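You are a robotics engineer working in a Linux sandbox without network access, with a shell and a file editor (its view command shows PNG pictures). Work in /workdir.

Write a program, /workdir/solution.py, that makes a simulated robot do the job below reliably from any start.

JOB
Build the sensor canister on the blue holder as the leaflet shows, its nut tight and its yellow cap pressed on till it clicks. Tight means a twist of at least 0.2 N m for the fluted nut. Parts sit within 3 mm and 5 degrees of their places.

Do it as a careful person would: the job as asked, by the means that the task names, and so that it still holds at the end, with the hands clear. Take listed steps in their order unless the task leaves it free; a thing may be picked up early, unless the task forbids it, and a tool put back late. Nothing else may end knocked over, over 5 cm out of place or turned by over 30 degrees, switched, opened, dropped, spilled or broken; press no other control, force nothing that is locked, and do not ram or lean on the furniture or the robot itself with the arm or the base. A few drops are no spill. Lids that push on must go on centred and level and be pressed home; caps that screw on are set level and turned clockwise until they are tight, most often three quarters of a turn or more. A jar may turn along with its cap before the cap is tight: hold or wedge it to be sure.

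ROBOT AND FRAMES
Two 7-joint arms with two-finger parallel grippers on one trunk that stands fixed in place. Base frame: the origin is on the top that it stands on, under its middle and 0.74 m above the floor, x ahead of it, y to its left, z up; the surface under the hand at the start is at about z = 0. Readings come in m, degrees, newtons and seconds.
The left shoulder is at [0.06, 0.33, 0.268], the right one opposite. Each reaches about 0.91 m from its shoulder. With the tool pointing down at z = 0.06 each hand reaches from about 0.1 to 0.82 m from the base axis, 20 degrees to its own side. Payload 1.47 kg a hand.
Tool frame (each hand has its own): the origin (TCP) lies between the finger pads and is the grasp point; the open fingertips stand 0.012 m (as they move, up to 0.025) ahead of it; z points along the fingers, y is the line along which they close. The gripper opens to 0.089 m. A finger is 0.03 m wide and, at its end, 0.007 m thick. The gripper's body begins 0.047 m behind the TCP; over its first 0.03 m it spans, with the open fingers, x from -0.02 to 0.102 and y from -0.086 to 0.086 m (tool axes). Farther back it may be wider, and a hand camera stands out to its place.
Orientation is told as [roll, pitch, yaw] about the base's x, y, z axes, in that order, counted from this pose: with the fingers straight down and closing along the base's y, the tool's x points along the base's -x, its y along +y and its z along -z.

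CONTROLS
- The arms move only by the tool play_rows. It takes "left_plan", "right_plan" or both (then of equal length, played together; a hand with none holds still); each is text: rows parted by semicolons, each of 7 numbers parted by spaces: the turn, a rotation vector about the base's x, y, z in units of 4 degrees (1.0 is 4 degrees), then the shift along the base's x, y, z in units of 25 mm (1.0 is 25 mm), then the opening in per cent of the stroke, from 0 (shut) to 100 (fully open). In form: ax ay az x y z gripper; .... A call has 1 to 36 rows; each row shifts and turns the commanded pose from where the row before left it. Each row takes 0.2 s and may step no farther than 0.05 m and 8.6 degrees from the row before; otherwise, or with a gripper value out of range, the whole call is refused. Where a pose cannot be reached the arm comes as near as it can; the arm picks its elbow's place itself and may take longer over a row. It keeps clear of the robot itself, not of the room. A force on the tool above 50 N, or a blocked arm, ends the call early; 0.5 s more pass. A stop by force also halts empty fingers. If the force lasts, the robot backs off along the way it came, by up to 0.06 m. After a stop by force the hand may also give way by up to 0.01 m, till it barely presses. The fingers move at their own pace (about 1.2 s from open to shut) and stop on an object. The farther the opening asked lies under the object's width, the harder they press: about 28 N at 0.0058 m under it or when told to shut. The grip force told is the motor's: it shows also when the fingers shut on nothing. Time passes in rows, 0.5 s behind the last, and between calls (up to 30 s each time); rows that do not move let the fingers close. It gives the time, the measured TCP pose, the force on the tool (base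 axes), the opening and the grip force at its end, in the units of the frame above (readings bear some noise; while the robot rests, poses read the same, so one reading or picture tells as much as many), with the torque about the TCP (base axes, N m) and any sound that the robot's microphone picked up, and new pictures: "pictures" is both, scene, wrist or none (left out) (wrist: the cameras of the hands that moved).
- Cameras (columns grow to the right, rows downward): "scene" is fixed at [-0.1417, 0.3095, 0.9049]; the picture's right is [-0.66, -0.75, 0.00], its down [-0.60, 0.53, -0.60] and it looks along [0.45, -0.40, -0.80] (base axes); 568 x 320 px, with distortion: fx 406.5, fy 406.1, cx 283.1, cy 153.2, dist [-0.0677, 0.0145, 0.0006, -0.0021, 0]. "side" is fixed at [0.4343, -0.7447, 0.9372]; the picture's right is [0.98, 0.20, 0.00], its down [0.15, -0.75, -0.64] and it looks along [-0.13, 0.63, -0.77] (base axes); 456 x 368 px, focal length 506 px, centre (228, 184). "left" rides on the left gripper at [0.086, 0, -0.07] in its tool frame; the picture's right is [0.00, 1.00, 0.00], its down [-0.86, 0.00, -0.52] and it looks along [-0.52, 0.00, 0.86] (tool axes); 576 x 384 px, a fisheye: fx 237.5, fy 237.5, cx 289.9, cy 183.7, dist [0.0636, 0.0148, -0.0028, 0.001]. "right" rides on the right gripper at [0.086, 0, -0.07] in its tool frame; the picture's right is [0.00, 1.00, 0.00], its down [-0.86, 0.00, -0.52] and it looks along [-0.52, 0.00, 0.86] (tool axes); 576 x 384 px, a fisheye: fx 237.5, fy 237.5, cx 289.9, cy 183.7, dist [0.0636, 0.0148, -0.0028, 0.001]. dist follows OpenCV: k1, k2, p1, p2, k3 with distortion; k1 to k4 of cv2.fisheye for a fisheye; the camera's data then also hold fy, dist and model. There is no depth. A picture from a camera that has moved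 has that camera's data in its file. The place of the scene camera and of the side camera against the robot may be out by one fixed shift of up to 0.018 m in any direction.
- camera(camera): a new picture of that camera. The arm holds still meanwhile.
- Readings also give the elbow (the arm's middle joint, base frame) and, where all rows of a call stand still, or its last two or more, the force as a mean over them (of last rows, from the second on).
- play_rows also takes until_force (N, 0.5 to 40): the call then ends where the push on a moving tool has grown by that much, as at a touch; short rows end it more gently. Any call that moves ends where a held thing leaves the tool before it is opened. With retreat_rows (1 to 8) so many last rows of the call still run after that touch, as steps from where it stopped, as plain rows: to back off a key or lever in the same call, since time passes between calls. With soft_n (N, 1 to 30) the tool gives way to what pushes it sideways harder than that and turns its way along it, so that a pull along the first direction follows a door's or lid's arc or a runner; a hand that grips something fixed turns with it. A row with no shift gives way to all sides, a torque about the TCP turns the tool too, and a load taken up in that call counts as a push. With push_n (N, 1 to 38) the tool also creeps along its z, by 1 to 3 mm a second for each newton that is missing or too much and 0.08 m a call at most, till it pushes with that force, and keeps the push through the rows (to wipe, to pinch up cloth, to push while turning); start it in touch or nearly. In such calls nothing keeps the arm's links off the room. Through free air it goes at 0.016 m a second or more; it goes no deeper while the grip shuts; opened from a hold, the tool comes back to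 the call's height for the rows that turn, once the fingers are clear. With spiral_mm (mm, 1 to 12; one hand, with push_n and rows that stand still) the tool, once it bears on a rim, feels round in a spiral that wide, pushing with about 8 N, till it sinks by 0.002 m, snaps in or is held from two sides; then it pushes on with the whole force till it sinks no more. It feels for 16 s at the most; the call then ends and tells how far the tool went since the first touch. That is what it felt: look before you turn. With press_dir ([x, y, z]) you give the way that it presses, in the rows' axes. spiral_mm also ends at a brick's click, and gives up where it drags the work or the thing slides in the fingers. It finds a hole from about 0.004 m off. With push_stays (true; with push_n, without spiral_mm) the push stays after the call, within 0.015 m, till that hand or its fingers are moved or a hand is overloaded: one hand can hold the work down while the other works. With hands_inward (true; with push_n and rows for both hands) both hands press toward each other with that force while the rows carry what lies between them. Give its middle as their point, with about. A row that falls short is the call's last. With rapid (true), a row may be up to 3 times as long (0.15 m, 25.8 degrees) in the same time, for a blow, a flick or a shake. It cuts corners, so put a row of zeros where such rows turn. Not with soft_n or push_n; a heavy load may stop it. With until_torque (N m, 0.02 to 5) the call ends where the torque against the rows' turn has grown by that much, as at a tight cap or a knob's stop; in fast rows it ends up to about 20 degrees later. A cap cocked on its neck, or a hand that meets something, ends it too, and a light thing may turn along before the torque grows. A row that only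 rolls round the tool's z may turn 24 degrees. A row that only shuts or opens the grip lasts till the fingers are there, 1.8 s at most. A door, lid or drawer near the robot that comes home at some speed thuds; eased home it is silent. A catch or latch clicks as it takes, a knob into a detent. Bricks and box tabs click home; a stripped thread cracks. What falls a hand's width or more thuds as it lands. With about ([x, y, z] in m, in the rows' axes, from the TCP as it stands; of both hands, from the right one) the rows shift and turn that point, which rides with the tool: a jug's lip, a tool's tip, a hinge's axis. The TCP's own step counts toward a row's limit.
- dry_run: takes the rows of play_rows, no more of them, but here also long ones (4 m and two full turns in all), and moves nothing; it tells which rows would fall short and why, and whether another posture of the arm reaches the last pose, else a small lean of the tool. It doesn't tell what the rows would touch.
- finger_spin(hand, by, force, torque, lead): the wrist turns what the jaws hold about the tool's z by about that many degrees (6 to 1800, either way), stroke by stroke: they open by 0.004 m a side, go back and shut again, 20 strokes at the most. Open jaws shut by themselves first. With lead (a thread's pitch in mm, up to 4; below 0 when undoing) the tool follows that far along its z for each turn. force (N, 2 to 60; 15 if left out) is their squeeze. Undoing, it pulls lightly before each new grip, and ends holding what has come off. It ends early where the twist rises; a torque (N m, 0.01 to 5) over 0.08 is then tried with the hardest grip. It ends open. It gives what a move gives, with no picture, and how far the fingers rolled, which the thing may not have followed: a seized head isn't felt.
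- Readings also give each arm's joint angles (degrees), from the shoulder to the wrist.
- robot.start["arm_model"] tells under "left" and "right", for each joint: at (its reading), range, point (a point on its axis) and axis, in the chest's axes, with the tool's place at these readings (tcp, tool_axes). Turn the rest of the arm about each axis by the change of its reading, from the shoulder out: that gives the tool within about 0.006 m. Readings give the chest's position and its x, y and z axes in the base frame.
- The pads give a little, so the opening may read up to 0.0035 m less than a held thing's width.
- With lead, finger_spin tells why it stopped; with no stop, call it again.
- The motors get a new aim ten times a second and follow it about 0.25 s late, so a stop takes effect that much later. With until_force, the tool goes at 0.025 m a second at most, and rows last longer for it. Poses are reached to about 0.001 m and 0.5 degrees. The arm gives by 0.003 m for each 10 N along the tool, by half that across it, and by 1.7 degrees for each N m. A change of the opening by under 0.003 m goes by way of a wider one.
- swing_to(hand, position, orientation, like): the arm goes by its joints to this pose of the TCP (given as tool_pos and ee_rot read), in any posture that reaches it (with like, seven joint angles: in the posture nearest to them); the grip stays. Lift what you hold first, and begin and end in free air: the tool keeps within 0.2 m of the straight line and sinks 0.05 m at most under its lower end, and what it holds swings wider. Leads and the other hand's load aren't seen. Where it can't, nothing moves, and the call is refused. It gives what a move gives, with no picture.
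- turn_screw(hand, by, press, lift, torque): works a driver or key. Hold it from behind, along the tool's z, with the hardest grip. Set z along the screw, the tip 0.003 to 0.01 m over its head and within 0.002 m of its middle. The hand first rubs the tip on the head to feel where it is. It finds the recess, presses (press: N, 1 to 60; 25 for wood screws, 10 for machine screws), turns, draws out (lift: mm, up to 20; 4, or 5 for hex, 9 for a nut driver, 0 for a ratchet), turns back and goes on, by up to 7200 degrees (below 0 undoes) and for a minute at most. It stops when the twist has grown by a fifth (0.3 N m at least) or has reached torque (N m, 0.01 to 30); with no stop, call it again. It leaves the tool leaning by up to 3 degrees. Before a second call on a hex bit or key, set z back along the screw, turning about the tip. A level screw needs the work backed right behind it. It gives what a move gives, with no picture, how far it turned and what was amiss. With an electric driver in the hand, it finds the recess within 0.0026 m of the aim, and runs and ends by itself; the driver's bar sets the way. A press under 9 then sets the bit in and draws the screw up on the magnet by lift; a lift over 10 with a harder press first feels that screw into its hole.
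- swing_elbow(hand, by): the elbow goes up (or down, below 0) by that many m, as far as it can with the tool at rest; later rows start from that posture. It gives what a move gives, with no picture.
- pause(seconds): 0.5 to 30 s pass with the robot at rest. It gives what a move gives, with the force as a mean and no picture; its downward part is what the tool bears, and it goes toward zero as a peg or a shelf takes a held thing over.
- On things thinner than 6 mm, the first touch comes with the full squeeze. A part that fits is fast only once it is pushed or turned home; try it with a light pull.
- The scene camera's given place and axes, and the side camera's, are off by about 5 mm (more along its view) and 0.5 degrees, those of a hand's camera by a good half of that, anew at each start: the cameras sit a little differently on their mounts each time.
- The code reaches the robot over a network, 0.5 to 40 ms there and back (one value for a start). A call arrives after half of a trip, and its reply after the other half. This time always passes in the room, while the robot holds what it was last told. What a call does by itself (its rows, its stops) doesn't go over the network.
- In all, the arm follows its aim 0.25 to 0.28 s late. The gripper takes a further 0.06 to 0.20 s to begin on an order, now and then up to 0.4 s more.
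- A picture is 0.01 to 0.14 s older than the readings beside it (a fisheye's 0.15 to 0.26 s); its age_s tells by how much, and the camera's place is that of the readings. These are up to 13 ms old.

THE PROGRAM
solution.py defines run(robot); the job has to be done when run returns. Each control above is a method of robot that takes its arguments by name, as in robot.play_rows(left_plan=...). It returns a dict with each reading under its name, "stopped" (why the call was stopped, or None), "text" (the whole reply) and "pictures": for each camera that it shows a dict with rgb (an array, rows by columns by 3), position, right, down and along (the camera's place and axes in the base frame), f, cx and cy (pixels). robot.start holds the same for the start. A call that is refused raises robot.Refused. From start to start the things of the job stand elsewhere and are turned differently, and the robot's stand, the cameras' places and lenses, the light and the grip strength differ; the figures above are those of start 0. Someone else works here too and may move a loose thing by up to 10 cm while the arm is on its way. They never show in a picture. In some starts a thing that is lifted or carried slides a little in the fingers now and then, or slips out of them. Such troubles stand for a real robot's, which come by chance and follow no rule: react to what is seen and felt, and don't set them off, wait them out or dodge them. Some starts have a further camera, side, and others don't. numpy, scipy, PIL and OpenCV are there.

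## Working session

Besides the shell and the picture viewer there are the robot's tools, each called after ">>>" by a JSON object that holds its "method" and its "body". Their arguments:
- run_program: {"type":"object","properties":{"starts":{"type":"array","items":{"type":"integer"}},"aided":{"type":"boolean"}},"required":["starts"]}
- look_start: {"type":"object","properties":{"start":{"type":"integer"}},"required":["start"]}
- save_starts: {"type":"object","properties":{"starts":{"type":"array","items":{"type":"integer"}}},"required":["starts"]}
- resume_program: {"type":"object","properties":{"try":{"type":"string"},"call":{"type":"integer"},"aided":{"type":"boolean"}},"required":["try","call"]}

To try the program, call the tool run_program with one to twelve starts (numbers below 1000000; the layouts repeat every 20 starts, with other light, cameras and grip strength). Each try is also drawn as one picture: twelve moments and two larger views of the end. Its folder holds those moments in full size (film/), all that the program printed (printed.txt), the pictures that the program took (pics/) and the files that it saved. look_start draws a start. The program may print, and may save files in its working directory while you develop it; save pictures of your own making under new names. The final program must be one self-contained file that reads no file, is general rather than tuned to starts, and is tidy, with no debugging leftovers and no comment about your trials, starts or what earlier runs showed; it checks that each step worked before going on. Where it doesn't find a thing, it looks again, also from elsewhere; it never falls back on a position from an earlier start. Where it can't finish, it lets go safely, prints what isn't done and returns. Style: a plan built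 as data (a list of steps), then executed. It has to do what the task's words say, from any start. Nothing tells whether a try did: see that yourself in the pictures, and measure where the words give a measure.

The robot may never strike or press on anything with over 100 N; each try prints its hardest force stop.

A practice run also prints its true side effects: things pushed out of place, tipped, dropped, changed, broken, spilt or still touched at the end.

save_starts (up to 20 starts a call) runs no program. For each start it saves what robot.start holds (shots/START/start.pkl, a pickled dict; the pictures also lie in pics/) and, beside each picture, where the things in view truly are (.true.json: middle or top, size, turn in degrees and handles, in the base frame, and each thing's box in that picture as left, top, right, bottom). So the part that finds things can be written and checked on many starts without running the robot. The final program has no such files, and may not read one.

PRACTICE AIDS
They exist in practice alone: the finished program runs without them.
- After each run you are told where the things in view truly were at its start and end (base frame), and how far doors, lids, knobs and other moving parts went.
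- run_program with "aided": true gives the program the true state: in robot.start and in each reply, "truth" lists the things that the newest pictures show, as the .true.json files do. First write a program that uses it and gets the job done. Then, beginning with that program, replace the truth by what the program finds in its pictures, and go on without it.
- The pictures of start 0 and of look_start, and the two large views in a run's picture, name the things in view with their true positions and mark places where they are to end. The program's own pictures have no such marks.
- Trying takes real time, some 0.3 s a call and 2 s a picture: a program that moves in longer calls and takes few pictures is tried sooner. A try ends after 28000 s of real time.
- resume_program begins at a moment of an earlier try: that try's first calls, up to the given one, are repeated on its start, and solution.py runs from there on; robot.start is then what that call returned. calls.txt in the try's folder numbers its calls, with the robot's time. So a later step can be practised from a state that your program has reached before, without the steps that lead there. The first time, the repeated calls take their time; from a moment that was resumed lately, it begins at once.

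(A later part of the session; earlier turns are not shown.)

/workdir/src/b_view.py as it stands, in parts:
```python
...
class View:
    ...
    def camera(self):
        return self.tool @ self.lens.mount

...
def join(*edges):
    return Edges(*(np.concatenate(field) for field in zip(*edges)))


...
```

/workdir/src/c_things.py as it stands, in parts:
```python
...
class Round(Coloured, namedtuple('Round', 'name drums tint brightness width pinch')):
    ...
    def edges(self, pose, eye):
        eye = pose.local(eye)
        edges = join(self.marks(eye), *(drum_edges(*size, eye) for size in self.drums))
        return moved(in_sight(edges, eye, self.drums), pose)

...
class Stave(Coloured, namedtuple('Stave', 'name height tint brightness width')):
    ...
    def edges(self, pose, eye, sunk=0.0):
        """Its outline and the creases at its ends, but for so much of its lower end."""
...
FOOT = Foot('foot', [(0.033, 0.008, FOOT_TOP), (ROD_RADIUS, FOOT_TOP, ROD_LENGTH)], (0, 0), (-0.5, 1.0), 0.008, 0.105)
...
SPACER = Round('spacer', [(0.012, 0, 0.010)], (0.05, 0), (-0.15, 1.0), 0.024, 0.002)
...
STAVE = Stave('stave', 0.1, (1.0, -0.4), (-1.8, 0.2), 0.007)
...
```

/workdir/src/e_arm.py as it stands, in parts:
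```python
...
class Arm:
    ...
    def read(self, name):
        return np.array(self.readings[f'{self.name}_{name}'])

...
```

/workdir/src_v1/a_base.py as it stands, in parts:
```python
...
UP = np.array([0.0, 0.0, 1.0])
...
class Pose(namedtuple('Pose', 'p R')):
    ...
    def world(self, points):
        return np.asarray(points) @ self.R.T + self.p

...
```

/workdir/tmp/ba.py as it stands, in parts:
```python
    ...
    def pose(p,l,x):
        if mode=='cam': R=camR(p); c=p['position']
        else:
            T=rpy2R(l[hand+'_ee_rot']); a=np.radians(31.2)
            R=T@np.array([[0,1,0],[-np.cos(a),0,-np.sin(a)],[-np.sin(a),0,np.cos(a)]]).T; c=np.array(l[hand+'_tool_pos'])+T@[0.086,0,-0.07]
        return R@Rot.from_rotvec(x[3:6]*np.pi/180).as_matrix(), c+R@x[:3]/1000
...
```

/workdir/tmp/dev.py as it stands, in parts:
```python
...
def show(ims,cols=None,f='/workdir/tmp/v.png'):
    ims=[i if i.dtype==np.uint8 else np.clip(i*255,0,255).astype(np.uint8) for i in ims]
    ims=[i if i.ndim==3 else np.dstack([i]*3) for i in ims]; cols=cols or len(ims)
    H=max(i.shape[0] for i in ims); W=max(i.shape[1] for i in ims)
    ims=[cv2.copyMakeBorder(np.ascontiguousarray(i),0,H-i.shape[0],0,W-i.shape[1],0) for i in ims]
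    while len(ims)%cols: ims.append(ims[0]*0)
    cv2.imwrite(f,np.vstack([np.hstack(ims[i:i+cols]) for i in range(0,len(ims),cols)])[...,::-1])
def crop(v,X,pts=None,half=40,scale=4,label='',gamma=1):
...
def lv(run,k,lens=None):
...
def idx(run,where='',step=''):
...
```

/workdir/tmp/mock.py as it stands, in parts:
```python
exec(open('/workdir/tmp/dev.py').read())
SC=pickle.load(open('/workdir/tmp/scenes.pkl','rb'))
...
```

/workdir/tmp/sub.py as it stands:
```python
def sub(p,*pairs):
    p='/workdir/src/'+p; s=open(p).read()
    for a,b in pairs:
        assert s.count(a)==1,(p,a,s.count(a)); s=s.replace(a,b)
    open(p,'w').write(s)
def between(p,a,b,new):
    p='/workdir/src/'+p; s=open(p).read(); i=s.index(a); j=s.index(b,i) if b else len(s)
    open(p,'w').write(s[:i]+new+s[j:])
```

>>> {"method": "run_program", "body": {"starts": [2,5,13,18,24,26,27,28], "aided": true}}

```text
start 2: the program ran to its end; ended at 455 s after 267 calls; force stops 0; side effects: can stave is still touched; picture: runs/019_start2/film.png
truly, at the start (base frame, m): canister foot middle [0.209, -0.03, 0.079], turned -70.0 degrees; ballast disc middle [0.364, 0.076, 0.006], turned 13.0 degrees; ballast disc middle [0.291, 0.215, 0.006], turned -37.0 degrees; nylon spacer middle [0.183, 0.127, 0.005], turned -40.0 degrees; ring battery middle [0.532, 0.192, 0.007], turned -3.0 degrees; logger board middle [0.372, -0.073, 0.006], turned 118.0 degrees; force stave middle [0.342, -0.25, 0.054], turned -90.0 degrees; force stave middle [0.342, -0.305, 0.054], turned -90.0 degrees; force stave middle [0.342, -0.36, 0.054], turned -90.0 degrees; force stave middle [0.402, -0.25, 0.054], turned -90.0 degrees; force stave middle [0.402, -0.305, 0.054], turned -90.0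 degrees; force stave middle [0.402, -0.36, 0.054], turned -90.0 degrees; canister lid middle [0.229, -0.415, 0.012], turned 28.0 degrees; fluted nut middle [0.209, -0.225, 0.008], turned 119.0 degrees; marker cap middle [0.427, -0.161, 0.008], turned -110.0 degrees; leaflet middle [0.574, -0.095, 0.133], turned -89.0 degrees
truly, at the end (base frame, m): canister foot middle [0.307, -0.1, 0.085], turned -89.0 degrees; ballast disc middle [0.306, -0.101, 0.04], turned 14.0 degrees; ballast disc middle [0.306, -0.1, 0.052], turned -35.0 degrees; nylon spacer middle [0.307, -0.1, 0.063], turned -35.0 degrees; ring battery middle [0.307, -0.1, 0.075], turned -94.0 degrees; logger board middle [0.306, -0.1, 0.088], turned 116.0 degrees; force stave middle [0.319, -0.077, 0.068], turned 151.0 degrees; force stave middle [0.342, -0.305, 0.054], turned -90.0 degrees; force stave middle [0.33, -0.103, 0.085], turned 90.0 degrees; force stave middle [0.293, -0.078, 0.068], turned -149.0 degrees; force stave middle [0.294, -0.123, 0.068], turned -29.0 degrees; force stave middle [0.281, -0.101, 0.068], turned -89.0 degrees; canister lid middle [0.229, -0.415, 0.012], turned 28.0 degrees; fluted nut middle [0.209, -0.225, 0.008], turned 119.0 degrees; marker cap middle [0.427, -0.161, 0.008], turned -110.0 degrees; leaflet middle [0.574, -0.095, 0.133], turned -89.0 degrees
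thread on the second ballast disc: the ballast disc slipped out of the fingers
set stave 5, pads outward: the stave does not go into its slot

start 5: the program crashed; ended at 126 s after 52 calls; force stops 0; side effects: can ballast is still touched; picture: runs/019_start5/film.png
truly, at the start (base frame, m): canister foot middle [0.11, -0.201, 0.079], turned 115.0 degrees; ballast disc middle [0.192, -0.015, 0.006], turned -54.0 degrees; ballast disc middle [0.285, -0.325, 0.006], turned 136.0 degrees; nylon spacer middle [0.247, 0.104, 0.005], turned -107.0 degrees; ring battery middle [0.484, -0.315, 0.007], turned 90.0 degrees; logger board middle [0.275, -0.042, 0.006], turned -5.0 degrees; force stave middle [0.56, -0.288, 0.054], turned -45.0 degrees; force stave middle [0.599, -0.327, 0.054], turned -45.0 degrees; force stave middle [0.638, -0.366, 0.054], turned -45.0 degrees; force stave middle [0.602, -0.246, 0.054], turned -45.0 degrees; force stave middle [0.641, -0.285, 0.054], turned -45.0 degrees; force stave middle [0.68, -0.324, 0.054], turned -45.0 degrees; canister lid middle [0.493, -0.585, 0.012], turned -96.0 degrees; fluted nut middle [0.405, -0.297, 0.008], turned -58.0 degrees; marker cap middle [0.506, -0.206, 0.008], turned -74.0 degrees; leaflet middle [0.626, -0.01, 0.133], turned -45.0 degrees
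truly, at the end (base frame, m): canister foot middle [0.115, -0.198, 0.079], turned 117.0 degrees; ballast disc middle [0.192, -0.015, 0.006], turned -54.0 degrees; ballast disc middle [0.285, -0.325, 0.006], turned 136.0 degrees; nylon spacer middle [0.247, 0.104, 0.005], turned -107.0 degrees; ring battery middle [0.484, -0.315, 0.007], turned 90.0 degrees; logger board middle [0.275, -0.042, 0.006], turned -5.0 degrees; force stave middle [0.56, -0.288, 0.054], turned -45.0 degrees; force stave middle [0.599, -0.327, 0.054], turned -45.0 degrees; force stave middle [0.638, -0.366, 0.054], turned -45.0 degrees; force stave middle [0.602, -0.246, 0.054], turned -45.0 degrees; force stave middle [0.641, -0.285, 0.054], turned -45.0 degrees; force stave middle [0.68, -0.324, 0.054], turned -45.0 degrees; canister lid middle [0.493, -0.585, 0.012], turned -96.0 degrees; fluted nut middle [0.405, -0.297, 0.008], turned -58.0 degrees; marker cap middle [0.506, -0.206, 0.008], turned -74.0 degrees
set the foot into the holder: the left arm was stopped on its way
set the foot into the holder: the left arm was stopped on its way
set the foot into the holder: the left arm was stopped on its way
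set the foot into the holder: the foot slipped out of the fingers
Traceback (most recent call last):
  File "solution.py", line 1491, in run
    step.action(job, *step.arguments)
    ~~~~~~~~~~~^^^^^^^^^^^^^^^^^^^^^^
  File "solution.py", line 1551, in _step
    try: return step.action(job, *a)
                ~~~~~~~~~~~^^^^^^^^^
  File "solution.py", line 1376, in thread_ring
    arm, yaw = self.bring_over_rod(kind)
               ~~~~~~~~~~~~~~~~~~~^^^^^^
  File "solution.py", line 1370, in bring_over_rod
    yaw = self.pilot.placing(arm, [self.on_rod(ROD_TOP, yaw) for yaw in YAWS]).yaw
                                   ~~~~~~~~~~~^^^^^^^^^^^^^^
  File "solution.py", line 1352, in on_rod
    return Pose.upright(*self.foot.p[:2], height, yaw)
                         ^^^^^^^^^
  File "solution.py", line 1349, in foot
    return self.scene.built[0].pose
           ~~~~~~~~~~~~~~~~^^^
IndexError: list index out of range

start 13: the program ran to its end; ended at 600 s after 285 calls; force stops 1, the hardest at 50 N; side effects: none; picture: runs/019_start13/film.png
truly, at the start (base frame, m): canister foot middle [0.253, 0.077, 0.079], turned -41.0 degrees; ballast disc middle [0.409, 0.162, 0.006], turned 143.0 degrees; ballast disc middle [0.207, 0.231, 0.006], turned 155.0 degrees; nylon spacer middle [0.407, -0.268, 0.005], turned 24.0 degrees; ring battery middle [0.176, -0.055, 0.007], turned -145.0 degrees; logger board middle [0.388, -0.126, 0.006], turned 150.0 degrees; force stave middle [0.292, -0.25, 0.054], turned -90.0 degrees; force stave middle [0.292, -0.305, 0.054], turned -90.0 degrees; force stave middle [0.292, -0.36, 0.054], turned -90.0 degrees; force stave middle [0.352, -0.25, 0.054], turned -90.0 degrees; force stave middle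 [0.352, -0.305, 0.054], turned -90.0 degrees; force stave middle [0.352, -0.36, 0.054], turned -90.0 degrees; canister lid middle [0.152, -0.149, 0.012], turned -102.0 degrees; fluted nut middle [0.217, -0.322, 0.008], turned 132.0 degrees; marker cap middle [0.195, -0.388, 0.008], turned 159.0 degrees; tennis ball middle [0.287, -0.557, 0.037], turned -113.0 degrees
truly, at the end (base frame, m): canister foot middle [0.257, -0.1, 0.085], turned -92.0 degrees; ballast disc middle [0.257, -0.1, 0.04], turned 137.0 degrees; ballast disc middle [0.257, -0.1, 0.052], turned 165.0 degrees; nylon spacer middle [0.257, -0.1, 0.063], turned 21.0 degrees; ring battery middle [0.257, -0.1, 0.075], turned -147.0 degrees; logger board middle [0.257, -0.1, 0.088], turned 148.0 degrees; force stave middle [0.271, -0.079, 0.068], turned 148.0 degrees; force stave middle [0.292, -0.305, 0.054], turned -90.0 degrees; force stave middle [0.283, -0.101, 0.068], turned 87.0 degrees; force stave middle [0.231, -0.099, 0.068], turned -92.0 degrees; force stave middle [0.243, -0.122, 0.068], turned -33.0 degrees; force stave middle [0.245, -0.077, 0.068], turned -152.0 degrees; canister lid middle [0.257, -0.1, 0.122], turned -106.0 degrees; fluted nut middle [0.257, -0.1, 0.142], turned 92.0 degrees; marker cap middle [0.257, -0.1, 0.163], turned 149.0 degrees; leaflet middle [0.536, -0.1, 0.133], turned -90.0 degrees
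set stave 6, pads outward: the left arm finds no way
set stave 6, pads outward: the left arm finds no way
set stave 6, pads outward: the left arm finds no way
set stave 6, pads outward: the left arm finds no way
press the cap on: the fingers missed the cap

start 18: the program ran to its end; ended at 82 s after 35 calls; force stops 0; side effects: can foot is still touched; picture: runs/019_start18/film.png
truly, at the start (base frame, m): canister foot middle [0.149, 0.114, 0.079], turned -35.0 degrees; ballast disc middle [0.303, 0.003, 0.006], turned 122.0 degrees; ballast disc middle [0.07, -0.215, 0.006], turned -86.0 degrees; nylon spacer middle [0.279, 0.076, 0.005], turned 132.0 degrees; ring battery middle [0.241, -0.204, 0.007], turned -89.0 degrees; logger board middle [0.191, -0.099, 0.006], turned 30.0 degrees; force stave middle [0.489, -0.218, 0.054], turned -45.0 degrees; force stave middle [0.528, -0.257, 0.054], turned -45.0 degrees; force stave middle [0.567, -0.295, 0.054], turned -45.0 degrees; force stave middle [0.532, -0.175, 0.054], turned -45.0 degrees; force stave middle [0.571, -0.214, 0.054], turned -45.0 degrees; force stave middle [0.61, -0.253, 0.054], turned -45.0 degrees; canister lid middle [0.375, -0.464, 0.012], turned -87.0 degrees; fluted nut middle [0.318, -0.238, 0.008], turned -73.0 degrees; marker cap middle [0.276, -0.153, 0.008], turned 23.0 degrees; leaflet middle [0.56, -0.002, 0.133], turned -47.0 degrees
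truly, at the end (base frame, m): canister foot middle [0.357, -0.136, 0.085], turned -45.0 degrees; ballast disc middle [0.303, 0.003, 0.006], turned 122.0 degrees; ballast disc middle [0.07, -0.215, 0.006], turned -86.0 degrees; nylon spacer middle [0.279, 0.076, 0.005], turned 132.0 degrees; ring battery middle [0.241, -0.204, 0.007], turned -89.0 degrees; logger board middle [0.191, -0.099, 0.006], turned 30.0 degrees; force stave middle [0.489, -0.218, 0.054], turned -45.0 degrees; force stave middle [0.528, -0.257, 0.054], turned -45.0 degrees; force stave middle [0.567, -0.295, 0.054], turned -45.0 degrees; force stave middle [0.532, -0.175, 0.054], turned -45.0 degrees; force stave middle [0.571, -0.214, 0.054], turned -45.0 degrees; force stave middle [0.61, -0.253, 0.054], turned -45.0 degrees; canister lid middle [0.375, -0.464, 0.012], turned -87.0 degrees; fluted nut middle [0.318, -0.238, 0.008], turned -73.0 degrees; marker cap middle [0.276, -0.153, 0.008], turned 23.0 degrees; leaflet middle [0.56, -0.002, 0.133], turned -47.0 degrees
set the foot into the holder: the foot does not go into the pocket

start 24: the program ran to its end; ended at 603 s after 317 calls; force stops 0; side effects: none; picture: runs/019_start24/film.png
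truly, at the start (base frame, m): canister foot middle [0.384, 0.285, 0.079], turned -74.0 degrees; ballast disc middle [0.094, 0.117, 0.006], turned 170.0 degrees; ballast disc middle [0.367, 0.068, 0.006], turned -42.0 degrees; nylon spacer middle [0.357, 0.134, 0.005], turned 160.0 degrees; ring battery middle [0.26, -0.077, 0.007], turned -148.0 degrees; logger board middle [0.22, 0.021, 0.006], turned 33.0 degrees; force stave middle [0.392, -0.2, 0.054], turned -90.0 degrees; force stave middle [0.392, -0.255, 0.054], turned -90.0 degrees; force stave middle [0.392, -0.31, 0.054], turned -90.0 degrees; force stave middle [0.452, -0.2, 0.054], turned -90.0 degrees; force stave middle [0.452, -0.255, 0.054], turned -90.0 degrees; force stave middle [0.452, -0.31, 0.054], turned -90.0 degrees; canister lid middle [0.436, -0.05, 0.012], turned 66.0 degrees; fluted nut middle [0.342, -0.158, 0.008], turned 136.0 degrees; marker cap middle [0.324, -0.342, 0.008], turned 147.0 degrees; leaflet middle [0.619, -0.111, 0.133], turned -91.0 degrees
truly, at the end (base frame, m): canister foot middle [0.357, -0.05, 0.085], turned -91.0 degrees; ballast disc middle [0.357, -0.05, 0.04], turned 167.0 degrees; ballast disc middle [0.357, -0.05, 0.052], turned -34.0 degrees; nylon spacer middle [0.357, -0.05, 0.063], turned 160.0 degrees; ring battery middle [0.357, -0.05, 0.075], turned -148.0 degrees; logger board middle [0.357, -0.05, 0.088], turned 34.0 degrees; force stave middle [0.37, -0.028, 0.068], turned 148.0 degrees; force stave middle [0.369, -0.073, 0.068], turned 29.0 degrees; force stave middle [0.383, -0.051, 0.068], turned 88.0 degrees; force stave middle [0.331, -0.049, 0.068], turned -92.0 degrees; force stave middle [0.343, -0.072, 0.068], turned -31.0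 degrees; force stave middle [0.345, -0.027, 0.068], turned -152.0 degrees; canister lid middle [0.357, -0.05, 0.122], turned 65.0 degrees; fluted nut middle [0.357, -0.05, 0.142], turned 104.0 degrees; marker cap middle [0.357, -0.05, 0.163], turned 147.0 degrees; leaflet middle [0.619, -0.111, 0.133], turned -91.0 degrees

start 26: the program ran to its end; ended at 307 s after 170 calls; force stops 0; side effects: can stave is still touched; picture: runs/019_start26/film.png
truly, at the start (base frame, m): canister foot middle [0.206, 0.297, 0.079], turned 122.0 degrees; ballast disc middle [0.437, 0.003, 0.006], turned -79.0 degrees; ballast disc middle [0.292, 0.135, 0.006], turned 84.0 degrees; nylon spacer middle [0.395, 0.097, 0.005], turned 35.0 degrees; ring battery middle [0.445, -0.067, 0.007], turned 179.0 degrees; logger board middle [0.254, 0.047, 0.006], turned 65.0 degrees; force stave middle [0.392, -0.15, 0.054], turned -90.0 degrees; force stave middle [0.392, -0.205, 0.054], turned -90.0 degrees; force stave middle [0.392, -0.26, 0.054], turned -90.0 degrees; force stave middle [0.452, -0.15, 0.054], turned -90.0 degrees; force stave middle [0.452, -0.205, 0.054], turned -90.0 degrees; force stave middle [0.452, -0.26, 0.054], turned -90.0 degrees; canister lid middle [0.147, 0.001, 0.012], turned 95.0 degrees; fluted nut middle [0.229, -0.082, 0.008], turned 126.0 degrees; marker cap middle [0.461, -0.317, 0.008], turned 95.0 degrees; leaflet middle [0.599, -0.057, 0.133], turned -87.0 degrees
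truly, at the end (base frame, m): canister foot middle [0.357, 0.0, 0.085], turned 91.0 degrees; ballast disc middle [0.357, 0.0, 0.04], turned -83.0 degrees; ballast disc middle [0.357, -0.001, 0.052], turned 83.0 degrees; nylon spacer middle [0.357, 0.0, 0.063], turned 35.0 degrees; ring battery middle [0.357, 0.0, 0.075], turned 177.0 degrees; logger board middle [0.357, -0.001, 0.088], turned 69.0 degrees; force stave middle [0.386, -0.15, 0.054], turned -90.0 degrees; force stave middle [0.392, -0.205, 0.054], turned -90.0 degrees; force stave middle [0.392, -0.26, 0.054], turned -90.0 degrees; force stave middle [0.395, -0.093, 0.006], turned 86.0 degrees; force stave middle [0.344, 0.022, 0.068], turned -150.0 degrees; force stave middle [0.333, 0.0, 0.084], turned -90.0 degrees; canister lid middle [0.147, 0.001, 0.012], turned 95.0 degrees; fluted nut middle [0.229, -0.082, 0.008], turned 126.0 degrees; marker cap middle [0.461, -0.317, 0.008], turned 95.0 degrees; thread cap middle [0.307, -0.653, 0.112], turned -90.0 degrees
set stave 1, pads outward: the stave slipped out of the fingers
set stave 2, pads outward: the stave does not go into its slot

start 27: the program ran to its end; ended at 150 s after 77 calls; force stops 0; side effects: can spacer is still touched; picture: runs/019_start27/film.png
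truly, at the start (base frame, m): canister foot middle [0.46, -0.134, 0.079], turned 178.0 degrees; ballast disc middle [0.292, -0.118, 0.006], turned 80.0 degrees; ballast disc middle [0.363, -0.297, 0.006], turned -177.0 degrees; nylon spacer middle [0.362, -0.091, 0.005], turned 95.0 degrees; ring battery middle [0.228, -0.053, 0.007], turned -154.0 degrees; logger board middle [0.118, -0.016, 0.006], turned -145.0 degrees; force stave middle [0.56, -0.289, 0.054], turned -45.0 degrees; force stave middle [0.599, -0.327, 0.054], turned -45.0 degrees; force stave middle [0.638, -0.366, 0.054], turned -45.0 degrees; force stave middle [0.602, -0.246, 0.054], turned -45.0 degrees; force stave middle [0.641, -0.285, 0.054], turned -45.0 degrees; force stave middle [0.68, -0.324, 0.054], turned -45.0 degrees; canister lid middle [0.468, -0.479, 0.012], turned 54.0 degrees; fluted nut middle [0.483, -0.319, 0.008], turned -108.0 degrees; marker cap middle [0.586, -0.459, 0.008], turned -34.0 degrees; leaflet middle [0.636, -0.045, 0.133], turned -49.0 degrees
truly, at the end (base frame, m): canister foot middle [0.429, -0.207, 0.085], turned -167.0 degrees; ballast disc middle [0.43, -0.207, 0.052], turned 80.0 degrees; ballast disc middle [0.429, -0.207, 0.04], turned -175.0 degrees; nylon spacer middle [0.429, -0.205, 0.168], turned 97.0 degrees; ring battery middle [0.228, -0.053, 0.007], turned -154.0 degrees; logger board middle [0.118, -0.016, 0.006], turned -145.0 degrees; force stave middle [0.56, -0.289, 0.054], turned -45.0 degrees; force stave middle [0.599, -0.327, 0.054], turned -45.0 degrees; force stave middle [0.638, -0.366, 0.054], turned -45.0 degrees; force stave middle [0.602, -0.246, 0.054], turned -45.0 degrees; force stave middle [0.641, -0.285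, 0.054], turned -45.0 degrees; force stave middle [0.68, -0.324, 0.054], turned -45.0 degrees; canister lid middle [0.468, -0.479, 0.012], turned 54.0 degrees; fluted nut middle [0.483, -0.319, 0.008], turned -108.0 degrees; marker cap middle [0.586, -0.459, 0.008], turned -34.0 degrees; leaflet middle [0.636, -0.045, 0.133], turned -49.0 degrees
thread on the spacer: the spacer does not go over the rod

start 28: the program ran to its end; ended at 569 s after 299 calls; force stops 0; side effects: none; picture: runs/019_start28/film.png
truly, at the start (base frame, m): canister foot middle [0.205, -0.061, 0.079], turned 148.0 degrees; ballast disc middle [0.177, 0.161, 0.006], turned 113.0 degrees; ballast disc middle [0.432, -0.067, 0.006], turned 9.0 degrees; nylon spacer middle [0.441, 0.02, 0.005], turned 133.0 degrees; ring battery middle [0.325, 0.201, 0.007], turned 51.0 degrees; logger board middle [0.38, 0.066, 0.006], turned -149.0 degrees; force stave middle [0.392, -0.2, 0.054], turned -90.0 degrees; force stave middle [0.392, -0.255, 0.054], turned -90.0 degrees; force stave middle [0.392, -0.31, 0.054], turned -90.0 degrees; force stave middle [0.452, -0.2, 0.054], turned -90.0 degrees; force stave middle [0.452, -0.255, 0.054], turned -90.0 degrees; force stave middle [0.452, -0.31, 0.054], turned -90.0 degrees; canister lid middle [0.592, -0.306, 0.012], turned -29.0 degrees; fluted nut middle [0.309, 0.066, 0.008], turned 146.0 degrees; marker cap middle [0.213, -0.178, 0.008], turned -141.0 degrees; leaflet middle [0.602, 0.008, 0.133], turned -85.0 degrees
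truly, at the end (base frame, m): canister foot middle [0.357, -0.05, 0.085], turned 148.0 degrees; ballast disc middle [0.357, -0.05, 0.04], turned 11.0 degrees; logger board middle [0.357, -0.05, 0.088], turned -153.0 degrees; force stave middle [0.383, -0.051, 0.068], turned 87.0 degrees; force stave middle [0.345, -0.028, 0.068], turned -152.0 degrees; force stave middle [0.371, -0.028, 0.068], turned 148.0 degrees; force stave middle [0.331, -0.049, 0.068], turned -92.0 degrees; force stave middle [0.343, -0.072, 0.068], turned -32.0 degrees; force stave middle [0.369, -0.073, 0.068], turned 28.0 degrees; canister lid middle [0.357, -0.051, 0.122], turned -31.0 degrees; fluted nut middle [0.357, -0.05, 0.142], turned 113.0 degrees; marker cap middle [0.357, -0.05, 0.163], turned -141.0 degrees; tennis ball middle [0.351, -0.496, 0.037], turned -97.0 degrees; cracked roller middle [0.247, -0.51, 0.007], turned -90.0 degrees; small black tray middle [0.351, -0.496, 0.011], turned -100.0 degrees; thread cap middle [0.307, -0.703, 0.112], turned -90.0 degrees
```

```bash
cd /workdir; cat > tmp/lg.sh <<'E'
#!/bin/bash
# lg.sh run from to [width]
awk -v a=$2 -v b=$3 '/^#/{n=substr($1,2)+0} n>=a && n<=b' /workdir/runs/$1/log.txt | sed -E 's/ w[0-9]+//; s/thread_ring\/|bring_over_rod\/|approach\/follow\/|set_stave\///g; s/ Tz [-0-9.]+//; s/; the commanded pose.*//; s/the force on the tool changed by as much as was asked/TOUCH/; s/truth-belief \(tool axes\)/T-B/' | cut -c1-${4:-190}
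E
chmod +x tmp/lg.sh; echo 18; tmp/lg.sh 019_start18 30 40; echo 27;  tmp/lg.sh 019_start27 72 90; echo 5; tmp/lg.sh 019_start5 19 42 260 | grep -v likeness
```

```text
18
#30 t74.1 r set_foot/move p 147.7 113.3 220.0 err -1.3 -0.4 0.0 | -0.1 0.1 -0.2 F -0.5 -0.6 -2.1 gap 7.9 J 70 -3 8 121 1 62 -102
#31 t75.7 r set_foot/swing p 358.4 -136.9 219.9 err 0.2 -0.9 -0.1 | -0.2 0.0 -0.0 F 0.0 0.1 -2.3 gap 7.9 J 33 -21 -0 139 -0 62 -136
#32 t76.8 r set_foot/move p 358.0 -135.9 157.3 err -0.2 0.1 -0.5 | 0.0 0.1 -0.0 F -0.2 -0.7 -2.3 gap 7.9 J 34 -16 -0 146 0 50 -136
#33 t77.6 r set_foot p 357.8 -135.9 157.5 err -0.4 0.1 -0.3 | 0.0 0.1 -0.0 F -0.2 -0.2 -2.5 gap 7.9 J 34 -16 -0 146 0 50 -136
   held canister foot T-B -2.0 0.5 3.2 tilt 2 yaw -44.0 45.0
#34 t78.4 r set_foot/move p 356.1 -135.7 151.5 err 0.3 -0.2 -0.3 | 0.0 0.2 0.3 F -0.8 0.9 -2.1 gap 7.9 J 34 -16 -0 147 0 50 -136
#35 t81.5 r set_foot/feel_in/feel p 356.1 -135.6 139.2 err 0.3 -0.1 7.4 | 0.0 0.1 -0.2 F -0.3 0.2 -1.5 gap 7.9 J 34 -15 -0 148 0 47 -136 stopped in row 13 (right hand): TOUCH
!! Trouble('the foot does not go into the pocket')
27
#72 t141.5 r fetch/take/feel p 363.1 -91.6 26.9 err 0.5 -0.9 -0.1 | -0.0 0.1 -0.1 F 0.7 -0.5 -0.6 gap 37.6 J 35 8 3 146 -1 25 114
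#73 t142.8 r fetch/take/set_fingers p 363.1 -91.7 26.9 err 0.5 -1.0 -0.1 | -0.0 0.1 -0.1 F 0.3 -0.1 -0.2 gap 24.0 J 35 8 3 147 -1 25 114
#74 t145.1 r move p 363.2 -90.1 219.8 err 0.6 0.6 -0.2 | -0.0 0.1 -0.1 F 1.2 1.0 0.7 gap 24.0 J 34 -15 4 134 1 61 112
#75 t146.2 r swing p 429.4 -209.2 225.2 err -0.3 -1.1 0.3 | 0.0 -0.1 -0.0 F 0.1 -0.7 -0.8 gap 24.0 J 17 -15 1 133 0 62 93
#76 t146.9 r bring_over_rod p 429.9 -208.6 224.8 err 0.2 -0.5 -0.1 | -0.0 -0.0 -0.0 F -0.1 -0.2 -0.2 gap 24.0 J 17 -15 1 133 0 62 93
   held nylon spacer T-B -3.6 -0.4 -0.1 tilt 1 yaw 97.0 -0.0
#77 t150.1 r feel p 430.1 -208.6 189.7 err 0.4 -0.5 69.7 | -0.0 -0.0 -0.0 F -0.3 -0.1 0.8 gap 24.0 J 17 -13 1 137 0 56 93 stopped in row 13 (right hand): TOUCH
!! Trouble('the spacer does not go over the rod')
5
#19 t45.3 l survey p 348.8 -236.4 229.5 err 0.4 -0.5 -0.5 | -0.1 -0.0 -0.1 F -0.6 0.1 -0.5 gap 88.5 J 62 34 1 70 -1 76 83
#20 t49.6 l survey/swing p 485.6 -141.5 230.6 err 0.4 0.2 0.6 | -0.1 0.1 -0.0 F -0.6 0.3 0.3 gap 88.5 J 46 34 4 69 -2 77 -82
#21 t50.4 l survey p 485.5 -141.5 230.3 err 0.3 0.2 0.3 | -0.1 0.1 0.1 F 0.5 0.2 0.8 gap 88.5 J 46 34 4 69 -2 77 -82
   mounts -2.31 3.17 1.62 -0.05 -0.00 0.13 | 2.64 3.48 3.23 -0.08 -0.01 -0.06 | holder ('429.5 -207.2 0.0', np.float64(44.88)) [('stave', '637.7 -366.3'), ('stave', '598.8 -327.4'), ('stave', '559.9 -288.5'), ('stave', '680.1 -323.9'), ('stave', '641.3 -285.0'
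== set the foot into the holder cpu 20
#22 t59.2 l set_foot/fetch/approach p 485.5 -141.6 230.3 err 0.3 0.1 0.3 | -0.1 0.1 0.1 F 0.4 -0.5 0.3 gap 22.1 J 46 34 4 69 -2 77 -82
REFUSED set_foot/fetch/swing it found no way there; nothing moved
#23 t59.2 l set_foot/fetch/swing p 485.5 -141.6 230.3 err 376.4 55.5 10.3 | 6.5 28.8 122.4 F 0.4 -0.5 0.3 gap 22.1 J 46 34 4 69 -2 77 -82
#24 t64.3 l set_foot/fetch/swing p 222.6 -221.7 229.4 err 113.5 -24.6 9.4 | 3.4 9.7 35.4 F -0.5 0.2 -0.4 gap 22.1 J 54 10 22 111 -12 44 -136 left hand out of reach, approached as far as the arm can: row 21 (row 21: the arm would meet the other arm; short by 0.
!! Trouble('the left arm was stopped on its way')
== set the foot into the holder cpu 22
#25 t68.7 r set_foot/fetch/approach/make_way/follow/swing p 320.5 -399.4 299.7 err -0.3 0.6 -0.3 | -0.5 0.1 -0.2 F -0.4 -0.3 -1.0 gap 88.7 J -15 -42 0 140 -0 81 1
#26 t70.2 l set_foot/fetch/move p 222.7 -220.2 331.4 err 0.1 1.5 1.4 | -0.3 -0.0 0.0 F -0.7 0.5 -1.0 gap 22.1 J 53 6 23 99 -8 59 -139
REFUSED set_foot/fetch/swing it found no way there; nothing moved
#27 t70.2 l set_foot/fetch/swing p 222.7 -220.2 331.4 err 111.2 -21.6 111.4 | -1.5 6.7 80.9 F -0.7 0.5 -1.0 gap 22.1 J 53 6 23 99 -8 59 -139
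#28 t75.7 l set_foot/fetch/swing p 162.4 -214.3 273.7 err 30.7 -7.0 31.7 | -3.6 -23.5 -77.2 F -0.8 -0.6 -0.4 gap 22.1 J 58 5 21 108 2 53 -3 left hand out of reach, approached as far as the arm can: row 24 (row 24: the arm would meet the other arm; short by 0.0
!! Trouble('the left arm was stopped on its way')
== set the foot into the holder cpu 25
REFUSED set_foot/fetch/swing it found no way there; nothing moved
#29 t75.7 l set_foot/fetch/swing p 162.4 -214.3 273.7 err 48.7 -15.3 53.7 | -21.6 -38.9 -106.2 F -0.8 -0.6 -0.4 gap 22.1 J 58 5 21 108 2 53 -3 left hand out of reach, approached as far as the arm can: row 24 (row 24: the arm would meet the other arm; short by 
#30 t78.5 l set_foot/fetch/swing p 162.5 -214.3 273.8 err 48.8 -15.3 53.8 | -21.7 -38.9 -106.3 F -0.1 0.1 0.4 gap 22.1 J 58 5 21 108 2 53 -4 left hand out of reach, approached as far as the arm can: row 1 (row 1: the arm would meet the other arm; short by 0.00
!! Trouble('the left arm was stopped on its way')
== set the foot into the holder cpu 27
#31 t82.6 r set_foot/fetch/approach p 320.5 -400.5 300.1 err -0.3 -0.5 0.1 | -0.1 0.1 -0.2 F 1.0 -0.2 -0.1 gap 21.8 J -15 -42 -0 140 -0 82 0
#32 t84.8 l set_foot/fetch/approach/make_way/follow/swing p 320.6 260.2 299.8 err -0.0 0.2 -0.2 | 0.0 0.0 0.1 F -0.4 -0.1 0.9 gap 22.1 J 15 -42 0 140 0 81 0
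#33 t87.1 r set_foot/fetch/swing p 112.2 -197.7 220.0 err -0.0 -0.2 0.0 | 0.0 0.2 0.1 F -1.0 1.1 -0.4 gap 21.8 J 63 -47 1 154 3 96 4
#34 t87.9 r set_foot/fetch p 112.2 -198.0 219.9 err -0.0 -0.5 -0.1 | 0.0 0.1 0.1 F 1.1 -1.0 0.1 gap 21.8 J 63 -47 1 154 3 96 4
#35 t89.0 r set_foot/fetch/move p 112.3 -198.0 219.9 err -0.1 -1.0 -0.1 | 0.0 0.1 -0.0 F -0.2 0.0 -0.1 gap 21.8 J 63 -47 1 154 3 96 4
#36 t93.0 r set_foot/fetch/take/feel p 112.8 -196.8 134.5 err 0.4 0.2 -0.8 | -0.0 0.1 -0.0 F 0.1 -1.4 -0.4 gap 21.8 J 63 -41 2 166 3 79 3
#37 t94.4 r set_foot/fetch/take/set_fingers p 112.7 -196.9 134.5 err 0.3 0.1 -0.8 | 0.0 0.1 -0.0 F 0.8 -0.4 -1.1 gap 8.1 J 63 -41 2 166 3 79 3
   SLIP foot at 109.7 -200.6 85.6
#38 t95.9 r set_foot/move p 112.1 -196.9 220.1 err -0.3 0.1 0.1 | 0.0 0.1 -0.0 F 0.0 0.6 0.1 gap 0.2 J 63 -47 2 154 3 96 4
!! Slip('the foot slipped out of the fingers')
#39 t97.9 r set_fingers p 111.9 -196.9 220.0 err -0.5 0.1 0.0 | 0.0 0.1 -0.0 F -0.6 -0.4 0.0 gap 80.5 J 63 -46 2 154 3 96 4
#40 t98.6 r  p 111.9 -196.9 220.0 err -0.5 0.1 0.0 | 0.0 0.1 -0.0 F -0.9 0.4 1.2 gap 80.5 J 63 -46 2 154 3 96 4
#41 t101.5 r swing p 151.5 -275.8 430.1 err 0.1 0.0 0.1 | 0.1 0.0 0.0 F 0.0 0.3 -0.4 gap 80.5 J 32 -63 -0 125 -0 118 -87
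#42 t102.3 r  p 151.6 -275.8 430.1 err 0.2 0.0 0.1 | 0.0 0.1 0.0 F 0.5 -0.4 0.0 gap 80.5 J 32 -63 -0 125 -0 118 -87
```

```bash
cd /workdir && grep -h "held" runs/019_start*/log.txt | awk '{k=$2" "$3; for(i=1;i<=NF;i++) if($i=="axes)") {m=sqrt($(i+1)^2+$(i+2)^2+$(i+3)^2); if(m>1.5) print}}' | cut -c1-110 | head -30; grep -n -B2 SLIP runs/019_start26/log.txt | cut -c1-200; grep -n -B2 SLIP runs/019_start2/log.txt | cut -c1-200
```

```text
   held ballast disc truth-belief (tool axes) 0.4 0.3 2.8 tilt 0 yaw 142.0 0.0
   held canister foot truth-belief (tool axes) -2.0 0.5 3.2 tilt 2 yaw -44.0 45.0
   held ring battery truth-belief (tool axes) -0.0 0.1 3.2 tilt 0 yaw -94.0 -89.9
   held force stave truth-belief (tool axes) -0.7 -1.1 2.3 tilt 4 yaw 90.0 -0.2
   held force stave truth-belief (tool axes) -2.4 -0.2 -0.4 tilt 4 yaw 90.0 -0.3
   held force stave truth-belief (tool axes) -4.0 -1.2 -1.9 tilt 5 yaw 90.0 -0.2
   held force stave truth-belief (tool axes) -2.9 -1.7 -0.2 tilt 5 yaw 90.0 -0.1
   held ballast disc truth-belief (tool axes) -1.6 -0.1 -0.5 tilt 0 yaw 170.0 -0.0
   held force stave truth-belief (tool axes) 0.7 0.1 2.3 tilt 1 yaw -150.0 119.9
   held force stave truth-belief (tool axes) 0.5 0.4 1.6 tilt 0 yaw -90.0 -179.8
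   held force stave truth-belief (tool axes) 0.6 0.9 2.2 tilt 0 yaw -90.0 179.7
   held nylon spacer truth-belief (tool axes) -3.6 -0.4 -0.1 tilt 1 yaw 97.0 -0.0
138-#112 t223.5 w338 l set_stave/take/feel p 451.5 -145.5 118.5 err -0.1 0.2 -0.7 | 0.2 -0.1 -0.0 F -1.1 -0.2 -0.1 Tz 0.00 gap 17.6 J 43 24 4 111 41 28 103
139-#113 t224.9 w339 l set_stave/take/set_fingers p 451.3 -145.6 118.5 err -0.3 0.1 -0.7 | 0.2 -0.1 -0.0 F 1.0 -0.4 0.6 Tz 0.02 gap 6.8 J 43 24 4 111 41 28 103
140:   SLIP stave at 451.2 -150.1 104.1
70-#58 t122.8 w192 r thread_ring/bring_over_rod/fetch/take/feel p 290.9 215.2 26.7 err -0.5 0.7 0.4 | -0.2 0.1 -0.2 F 0.5 0.2 0.1 Tz 0.02 gap 50.0 J 65 38 3 98 -2 44 -6
71-#59 t124.1 w194 r thread_ring/bring_over_rod/fetch/take/set_fingers p 291.0 215.2 26.9 err -0.4 0.7 0.6 | -0.1 0.0 -0.2 F -0.1 -0.4 0.1 Tz -0.01 gap 35.8 J 65 38 3 98 -2 44 -6
72:   SLIP ballast disc at 290.6 214.6 193.5
```

```bash
cd /workdir && for s in 2 13 18 24 26 27 28; do echo -n "$s: "; grep -h "^#\|held\|^==" runs/019_start$s/log.txt | awk '/^==/{first=1} /^#/{n=$1} /held/{ for(i=1;i<=NF;i++) if($i=="axes)" && first) {printf "%s %s(%s,%s,%s t%s) ", n, substr($3,1,3),$(i+1),$(i+2),$(i+3),$(i+5); first=0}}'; echo; done
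cat > tmp/t1.py <<'E'
exec(open('/workdir/tmp/dev.py').read())
ims=[]
for run,k in (('019_start27',68),('019_start27',70),('019_start27',76),('019_start18',33)):
    ks=idx(run); k=max(x for x in ks if x<=k); v=lv(run,k)
    kind,pose=(v.kind,v.held) if v.kind else (SPACER,[p for p in v.loose if p.kind is SPACER][0].pose)
    ims.append(crop(v,pose.world(UP*kind.drums[0][2]),kind.edges(pose,v.camera.p),half=55,scale=3,label=f'{run} {k}'))
show(ims,4)
E
python tmp/t1.py; tmp/lg.sh 019_start27 66 72
```

```text
2: #31 foo(0.3,-0.3,0.1 t0) #46 dis(-0.2,-0.4,-0.3 t0) #90 dis(0.3,0.4,-0.3 t0) #104 spa(0.7,0.3,-0.1 t0) #153 bat(-0.0,0.1,3.2 t0) #167 boa(-0.3,0.4,0.5 t0) #181 sta(0.4,0.8,0.4 t1) #199 sta(-0.1,0.5,-0.2 t0) #215 sta(0.5,0.6,-0.2 t1) #231 sta(0.2,0.3,-0.1 t0) #247 sta(-0.2,-0.7,-0.4 t0) 
13: #31 foo(-0.0,-0.2,0.3 t0) #46 dis(0.4,0.3,2.8 t0) #60 dis(0.1,-0.0,-0.1 t0) #76 spa(-0.3,0.8,-0.3 t0) #90 bat(0.7,0.3,-0.2 t0) #104 boa(-0.1,-0.4,0.4 t0) #118 sta(-0.6,0.1,0.6 t0) #134 sta(-0.7,0.5,-0.1 t1) #150 sta(-0.2,0.3,0.0 t0) #166 sta(-0.4,0.3,0.6 t0) #182 sta(0.1,-0.4,-0.6 t0) #201 lid(1.0,0.2,0.3 t0) #217 nut(0.1,0.2,-0.1 t0) #279 cap(-1.3,-0.5,0.5 t0) 
18: #33 foo(-2.0,0.5,3.2 t2) 
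24: #31 foo(-0.5,0.6,0.2 t0) #48 dis(-1.6,-0.1,-0.5 t0) #67 dis(0.1,-0.1,-0.3 t0) #81 spa(-0.5,0.0,0.0 t0) #95 bat(0.2,0.2,-0.4 t0) #109 boa(-0.2,0.3,0.0 t0) #123 sta(-0.2,-0.7,-0.2 t0) #139 sta(0.1,0.4,-0.4 t1) #155 sta(0.3,0.2,-0.7 t0) #171 sta(-0.1,1.1,-0.5 t0) #187 sta(0.6,0.0,0.2 t0) #207 sta(0.1,0.3,0.5 t0) #224 lid(0.2,-0.1,-0.5 t0) #239 nut(0.4,-0.6,0.2 t0) #311 cap(-1.2,0.1,0.2 t0) 
26: #31 foo(-0.8,-0.4,0.4 t0) #46 dis(0.2,-0.1,0.6 t0) #60 dis(-0.7,0.4,0.1 t0) #74 spa(0.6,-0.0,0.0 t0) #88 bat(0.3,0.6,0.0 t0) #102 boa(-0.3,-0.4,0.1 t0) #130 sta(-0.2,0.0,0.6 t0) #150 sta(-0.0,-0.3,0.0 t0) 
27: #31 foo(-0.1,0.8,-0.6 t0) #48 dis(-0.1,0.2,-0.2 t0) #62 dis(-0.5,-0.2,-0.3 t0) #76 spa(-3.6,-0.4,-0.1 t1) 
28: #31 foo(0.5,0.1,0.2 t0) #46 dis(-0.2,-0.4,0.3 t0) #62 dis(-0.2,-0.5,0.4 t0) #76 spa(-0.0,0.0,0.6 t0) #90 bat(0.5,-0.2,-0.0 t0) #104 boa(-0.3,0.5,0.3 t0) #118 sta(0.1,-0.7,0.5 t0) #138 sta(-0.3,-0.2,-0.3 t0) #154 sta(0.4,0.2,-0.1 t0) #170 sta(0.7,-0.4,0.1 t0) #190 sta(-0.2,-0.1,-0.5 t0) #210 sta(-0.2,0.5,-0.0 t0) #227 lid(0.1,0.3,-0.0 t0) #242 nut(0.9,0.3,0.1 t0) #293 cap(-0.7,-0.3,-0.1 t0) 
#66 t133.0 r leave p 430.9 -206.7 220.2 err 1.8 -0.1 0.2 | 0.1 -0.1 0.0 F -0.6 -0.1 -0.3 gap 45.3 J 17 -14 2 133 0 61 78
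== thread on the spacer cpu 28
#67 t135.3 r fetch/swing p 362.3 -90.2 220.2 err -0.2 0.4 0.2 | -0.1 0.2 -0.0 F 0.1 0.5 0.8 gap 45.3 J 36 -15 2 134 1 61 113
#68 t136.2 r fetch p 362.3 -90.3 220.2 err -0.2 0.3 0.2 | -0.0 0.1 -0.1 F 0.0 -0.2 0.6 gap 37.6 J 36 -15 2 134 1 61 113
    likeness fetch/sight 0.84
#69 t138.3 r fetch/move p 362.4 -90.7 53.6 err -0.1 0.1 -1.4 | -0.0 0.1 -0.1 F 0.5 0.0 -0.1 gap 37.6 J 35 4 4 146 -0 30 114
#70 t139.0 r fetch p 362.4 -91.0 53.9 err -0.1 -0.2 -1.1 | 0.0 0.0 -0.1 F 0.3 -0.2 -0.1 gap 37.6 J 35 3 4 146 -0 30 114
    likeness fetch/sight 0.79
#71 t139.8 r fetch/move p 362.4 -90.9 53.9 err -0.2 -0.2 -1.1 | 0.0 0.0 -0.1 F 0.6 -0.3 0.8 gap 37.6 J 35 3 4 146 -0 30 114
#72 t141.5 r fetch/take/feel p 363.1 -91.6 26.9 err 0.5 -0.9 -0.1 | -0.0 0.1 -0.1 F 0.7 -0.5 -0.6 gap 37.6 J 35 8 3 146 -1 25 114
```

View /workdir/tmp/v.png

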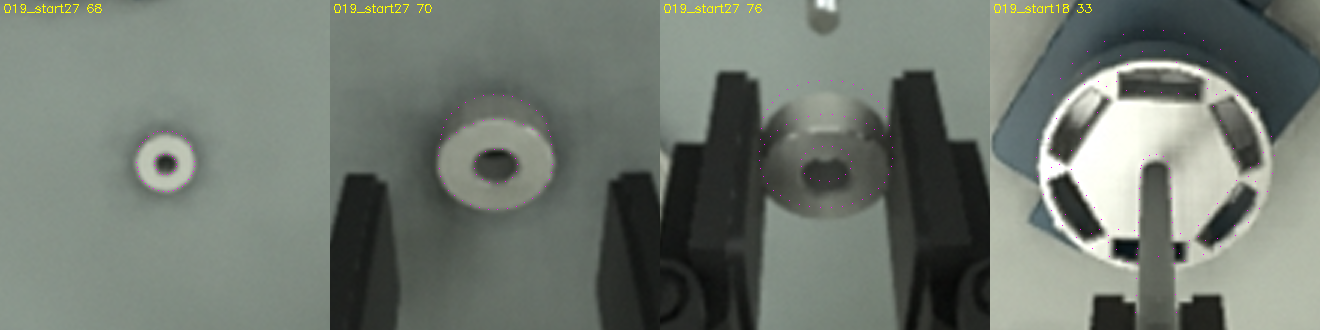

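```bash
cd /workdir && tmp/lg.sh 019_start2 247 256 170; echo; tmp/lg.sh 019_start26 150 159 170; echo; grep -h "set_stave/feel_in" runs/019_start{13,24,28}/log.txt | awk '{print $4,$11,$12,$13}' | tr '\n' ';'
cat > tmp/t1.py <<'E'
exec(open('/workdir/tmp/dev.py').read())
ims=[]
for run,k in (('019_start2',233),('019_start2',249),('019_start2',253),('019_start26',132),('019_start26',152),('019_start26',156)):
    ks=idx(run); k=max(x for x in ks if x<=k); v=lv(run,k); f=v.built[0].pose
    e=join(FOOT.edges(f,v.camera.p),STAVE.edges(v.held,v.camera.p))
    ims.append(crop(v,v.held.p,e,half=45,scale=4.5,label=f'{run} {k}',gamma=1.5))
show(ims,3)
E
python tmp/t1.py
```

```text
#247 t430.1 r set_stave p 332.7 -95.9 290.0 err 0.0 0.3 0.0 | -0.1 0.2 -0.1 F -0.8 -0.4 -0.9 gap 7.0 J 51 -4 2 112 -18 97 -35
   held force stave T-B -0.2 -0.7 -0.4 tilt 0 yaw 90.0 -0.2
#248 t432.5 r move p 332.2 -95.5 159.9 err -0.5 0.7 0.4 | -0.1 0.2 -0.1 F -0.2 0.1 -1.6 gap 7.0 J 50 2 2 126 -18 77 -30
#249 t433.2 r set_stave p 332.2 -95.5 159.7 err -0.5 0.7 0.2 | -0.1 0.2 -0.1 F 0.0 0.2 -0.5 gap 7.2 J 50 3 2 126 -18 77 -30
   held force stave T-B -1.1 -0.2 0.9 tilt 3 yaw 90.0 -0.2
#250 t434.1 r move p 332.2 -95.9 153.6 err -1.0 0.3 -0.1 | 0.1 -0.2 -0.1 F 0.2 0.1 -0.8 gap 7.2 J 50 3 2 126 -18 76 -30
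#251 t436.2 r feel_in/feel p 333.9 -95.9 149.3 err 0.7 0.3 21.6 | 0.1 -0.2 -0.1 F -0.5 1.2 0.5 gap 7.2 J 49 4 2 126 -18 75 -30 stopped in row 8 (right hand): TOUCH
#252 t436.9 r move p 333.8 -95.8 158.2 err -0.4 0.4 0.5 | 0.2 0.1 0.1 F -0.2 0.2 0.6 gap 7.2 J 49 3 2 126 -18 77 -30
#253 t437.7 r set_stave p 333.9 -96.2 157.3 err -0.3 0.0 -0.4 | -0.0 0.4 -0.1 F 0.2 -1.2 0.1 gap 7.2 J 49 3 2 125 -18 77 -31
   held force stave T-B -0.7 -1.1 2.3 tilt 4 yaw 90.0 -0.2
#254 t438.5 r move p 333.7 -96.2 157.2 err -0.2 0.0 -0.3 | -0.2 0.4 0.0 F 0.3 1.1 -0.7 gap 7.2 J 49 3 2 126 -18 77 -30
#255 t441.0 r feel_in/feel p 333.5 -96.9 149.1 err -0.4 -0.7 17.6 | -0.1 0.4 -0.1 F 0.6 0.0 0.5 gap 7.2 J 49 4 2 126 -18 76 -30 stopped in row 10 (right hand): TOUCH
#256 t441.8 r move p 331.9 -95.1 161.2 err -1.0 -0.1 -0.3 | 0.1 -0.3 0.0 F -0.8 0.7 -0.2 gap 7.2 J 49 2 3 126 -18 77 -30

#150 t282.3 l set_stave p 331.9 3.4 249.6 err 0.0 0.1 -0.4 | -0.1 0.1 -0.2 F 0.6 0.4 -0.7 gap 6.9 J 43 -22 -1 143 33 44 111
   held force stave T-B -0.0 -0.3 0.0 tilt 0 yaw -90.0 179.7
#151 t284.1 l move p 331.6 3.1 156.9 err -0.3 -0.2 -1.7 | -0.0 0.2 -0.2 F -0.3 -0.3 0.1 gap 6.9 J 47 -12 -2 150 46 29 96
#152 t284.8 l set_stave p 331.7 3.1 157.4 err -0.2 -0.2 -1.2 | -0.0 0.1 -0.2 F 0.5 0.2 -0.2 gap 6.9 J 47 -12 -2 149 46 29 96
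   held force stave T-B -0.8 0.9 0.3 tilt 0 yaw -90.0 179.7
#153 t285.7 l move p 330.2 3.8 152.3 err -0.8 0.5 -0.8 | -0.1 -0.1 -0.1 F 0.5 0.5 -0.2 gap 6.9 J 47 -12 -2 151 48 27 95
#154 t288.1 l feel_in/feel p 330.8 3.5 146.9 err -0.2 0.2 19.8 | -0.0 0.0 -0.2 F 0.2 1.3 -0.2 gap 7.2 J 48 -11 -2 150 49 26 94 stopped in row 9 (left hand): TOUCH
#155 t288.9 l move p 330.3 3.7 156.4 err 0.3 0.4 -0.7 | -0.0 0.0 0.3 F -0.1 -0.2 0.2 gap 7.2 J 47 -13 -1 151 47 27 96
#156 t289.7 l set_stave p 330.2 3.6 156.7 err 0.2 0.3 -0.4 | -0.0 0.0 0.3 F 0.1 -0.1 -0.5 gap 7.2 J 47 -13 -1 151 47 27 96
   held force stave T-B 0.5 0.4 1.6 tilt 0 yaw -90.0 -179.8
#157 t290.5 l move p 331.3 3.7 152.3 err 0.9 0.4 -0.5 | -0.0 -0.0 0.3 F 0.4 0.1 -0.9 gap 7.2 J 47 -12 -1 150 48 27 95
#158 t292.8 l feel_in/feel p 331.0 3.5 146.1 err 0.6 0.2 19.3 | 0.1 -0.0 0.3 F -0.1 0.2 -1.0 gap 7.2 J 48 -11 -1 151 49 26 94 stopped in row 9 (left hand): TOUCH
#159 t293.5 l move p 330.7 2.0 157.4 err -0.7 -0.1 0.6 | 0.1 -0.0 -0.2 F 0.4 0.0 -1.6 gap 7.2 J 46 -13 -1 150 46 28 96

r 0.4 0.5 0.5;r 0.8 0.6 6.2;r 0.4 0.7 5.3;r 0.8 -0.4 6.2;r 0.7 0.6 5.2;r 0.1 0.1 4.8;r -0.5 0.5 6.1;r 0.2 0.8 4.1;r 0.3 0.6 5.1;r 0.4 0.4 18.4;r -0.0 -0.0 4.4;r 0.2 0.9 5.4;r 0.5 0.4 17.8;r -0.2 -0.4 4.4;r 0.3 0.2 6.3;r 0.1 0.2 5.2;r 0.5 0.2 18.0;r -0.4 0.7 4.5;r -0.2 0.4 18.7;r 0.4 0.4 5.7;r 0.6 0.6 5.2;
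```

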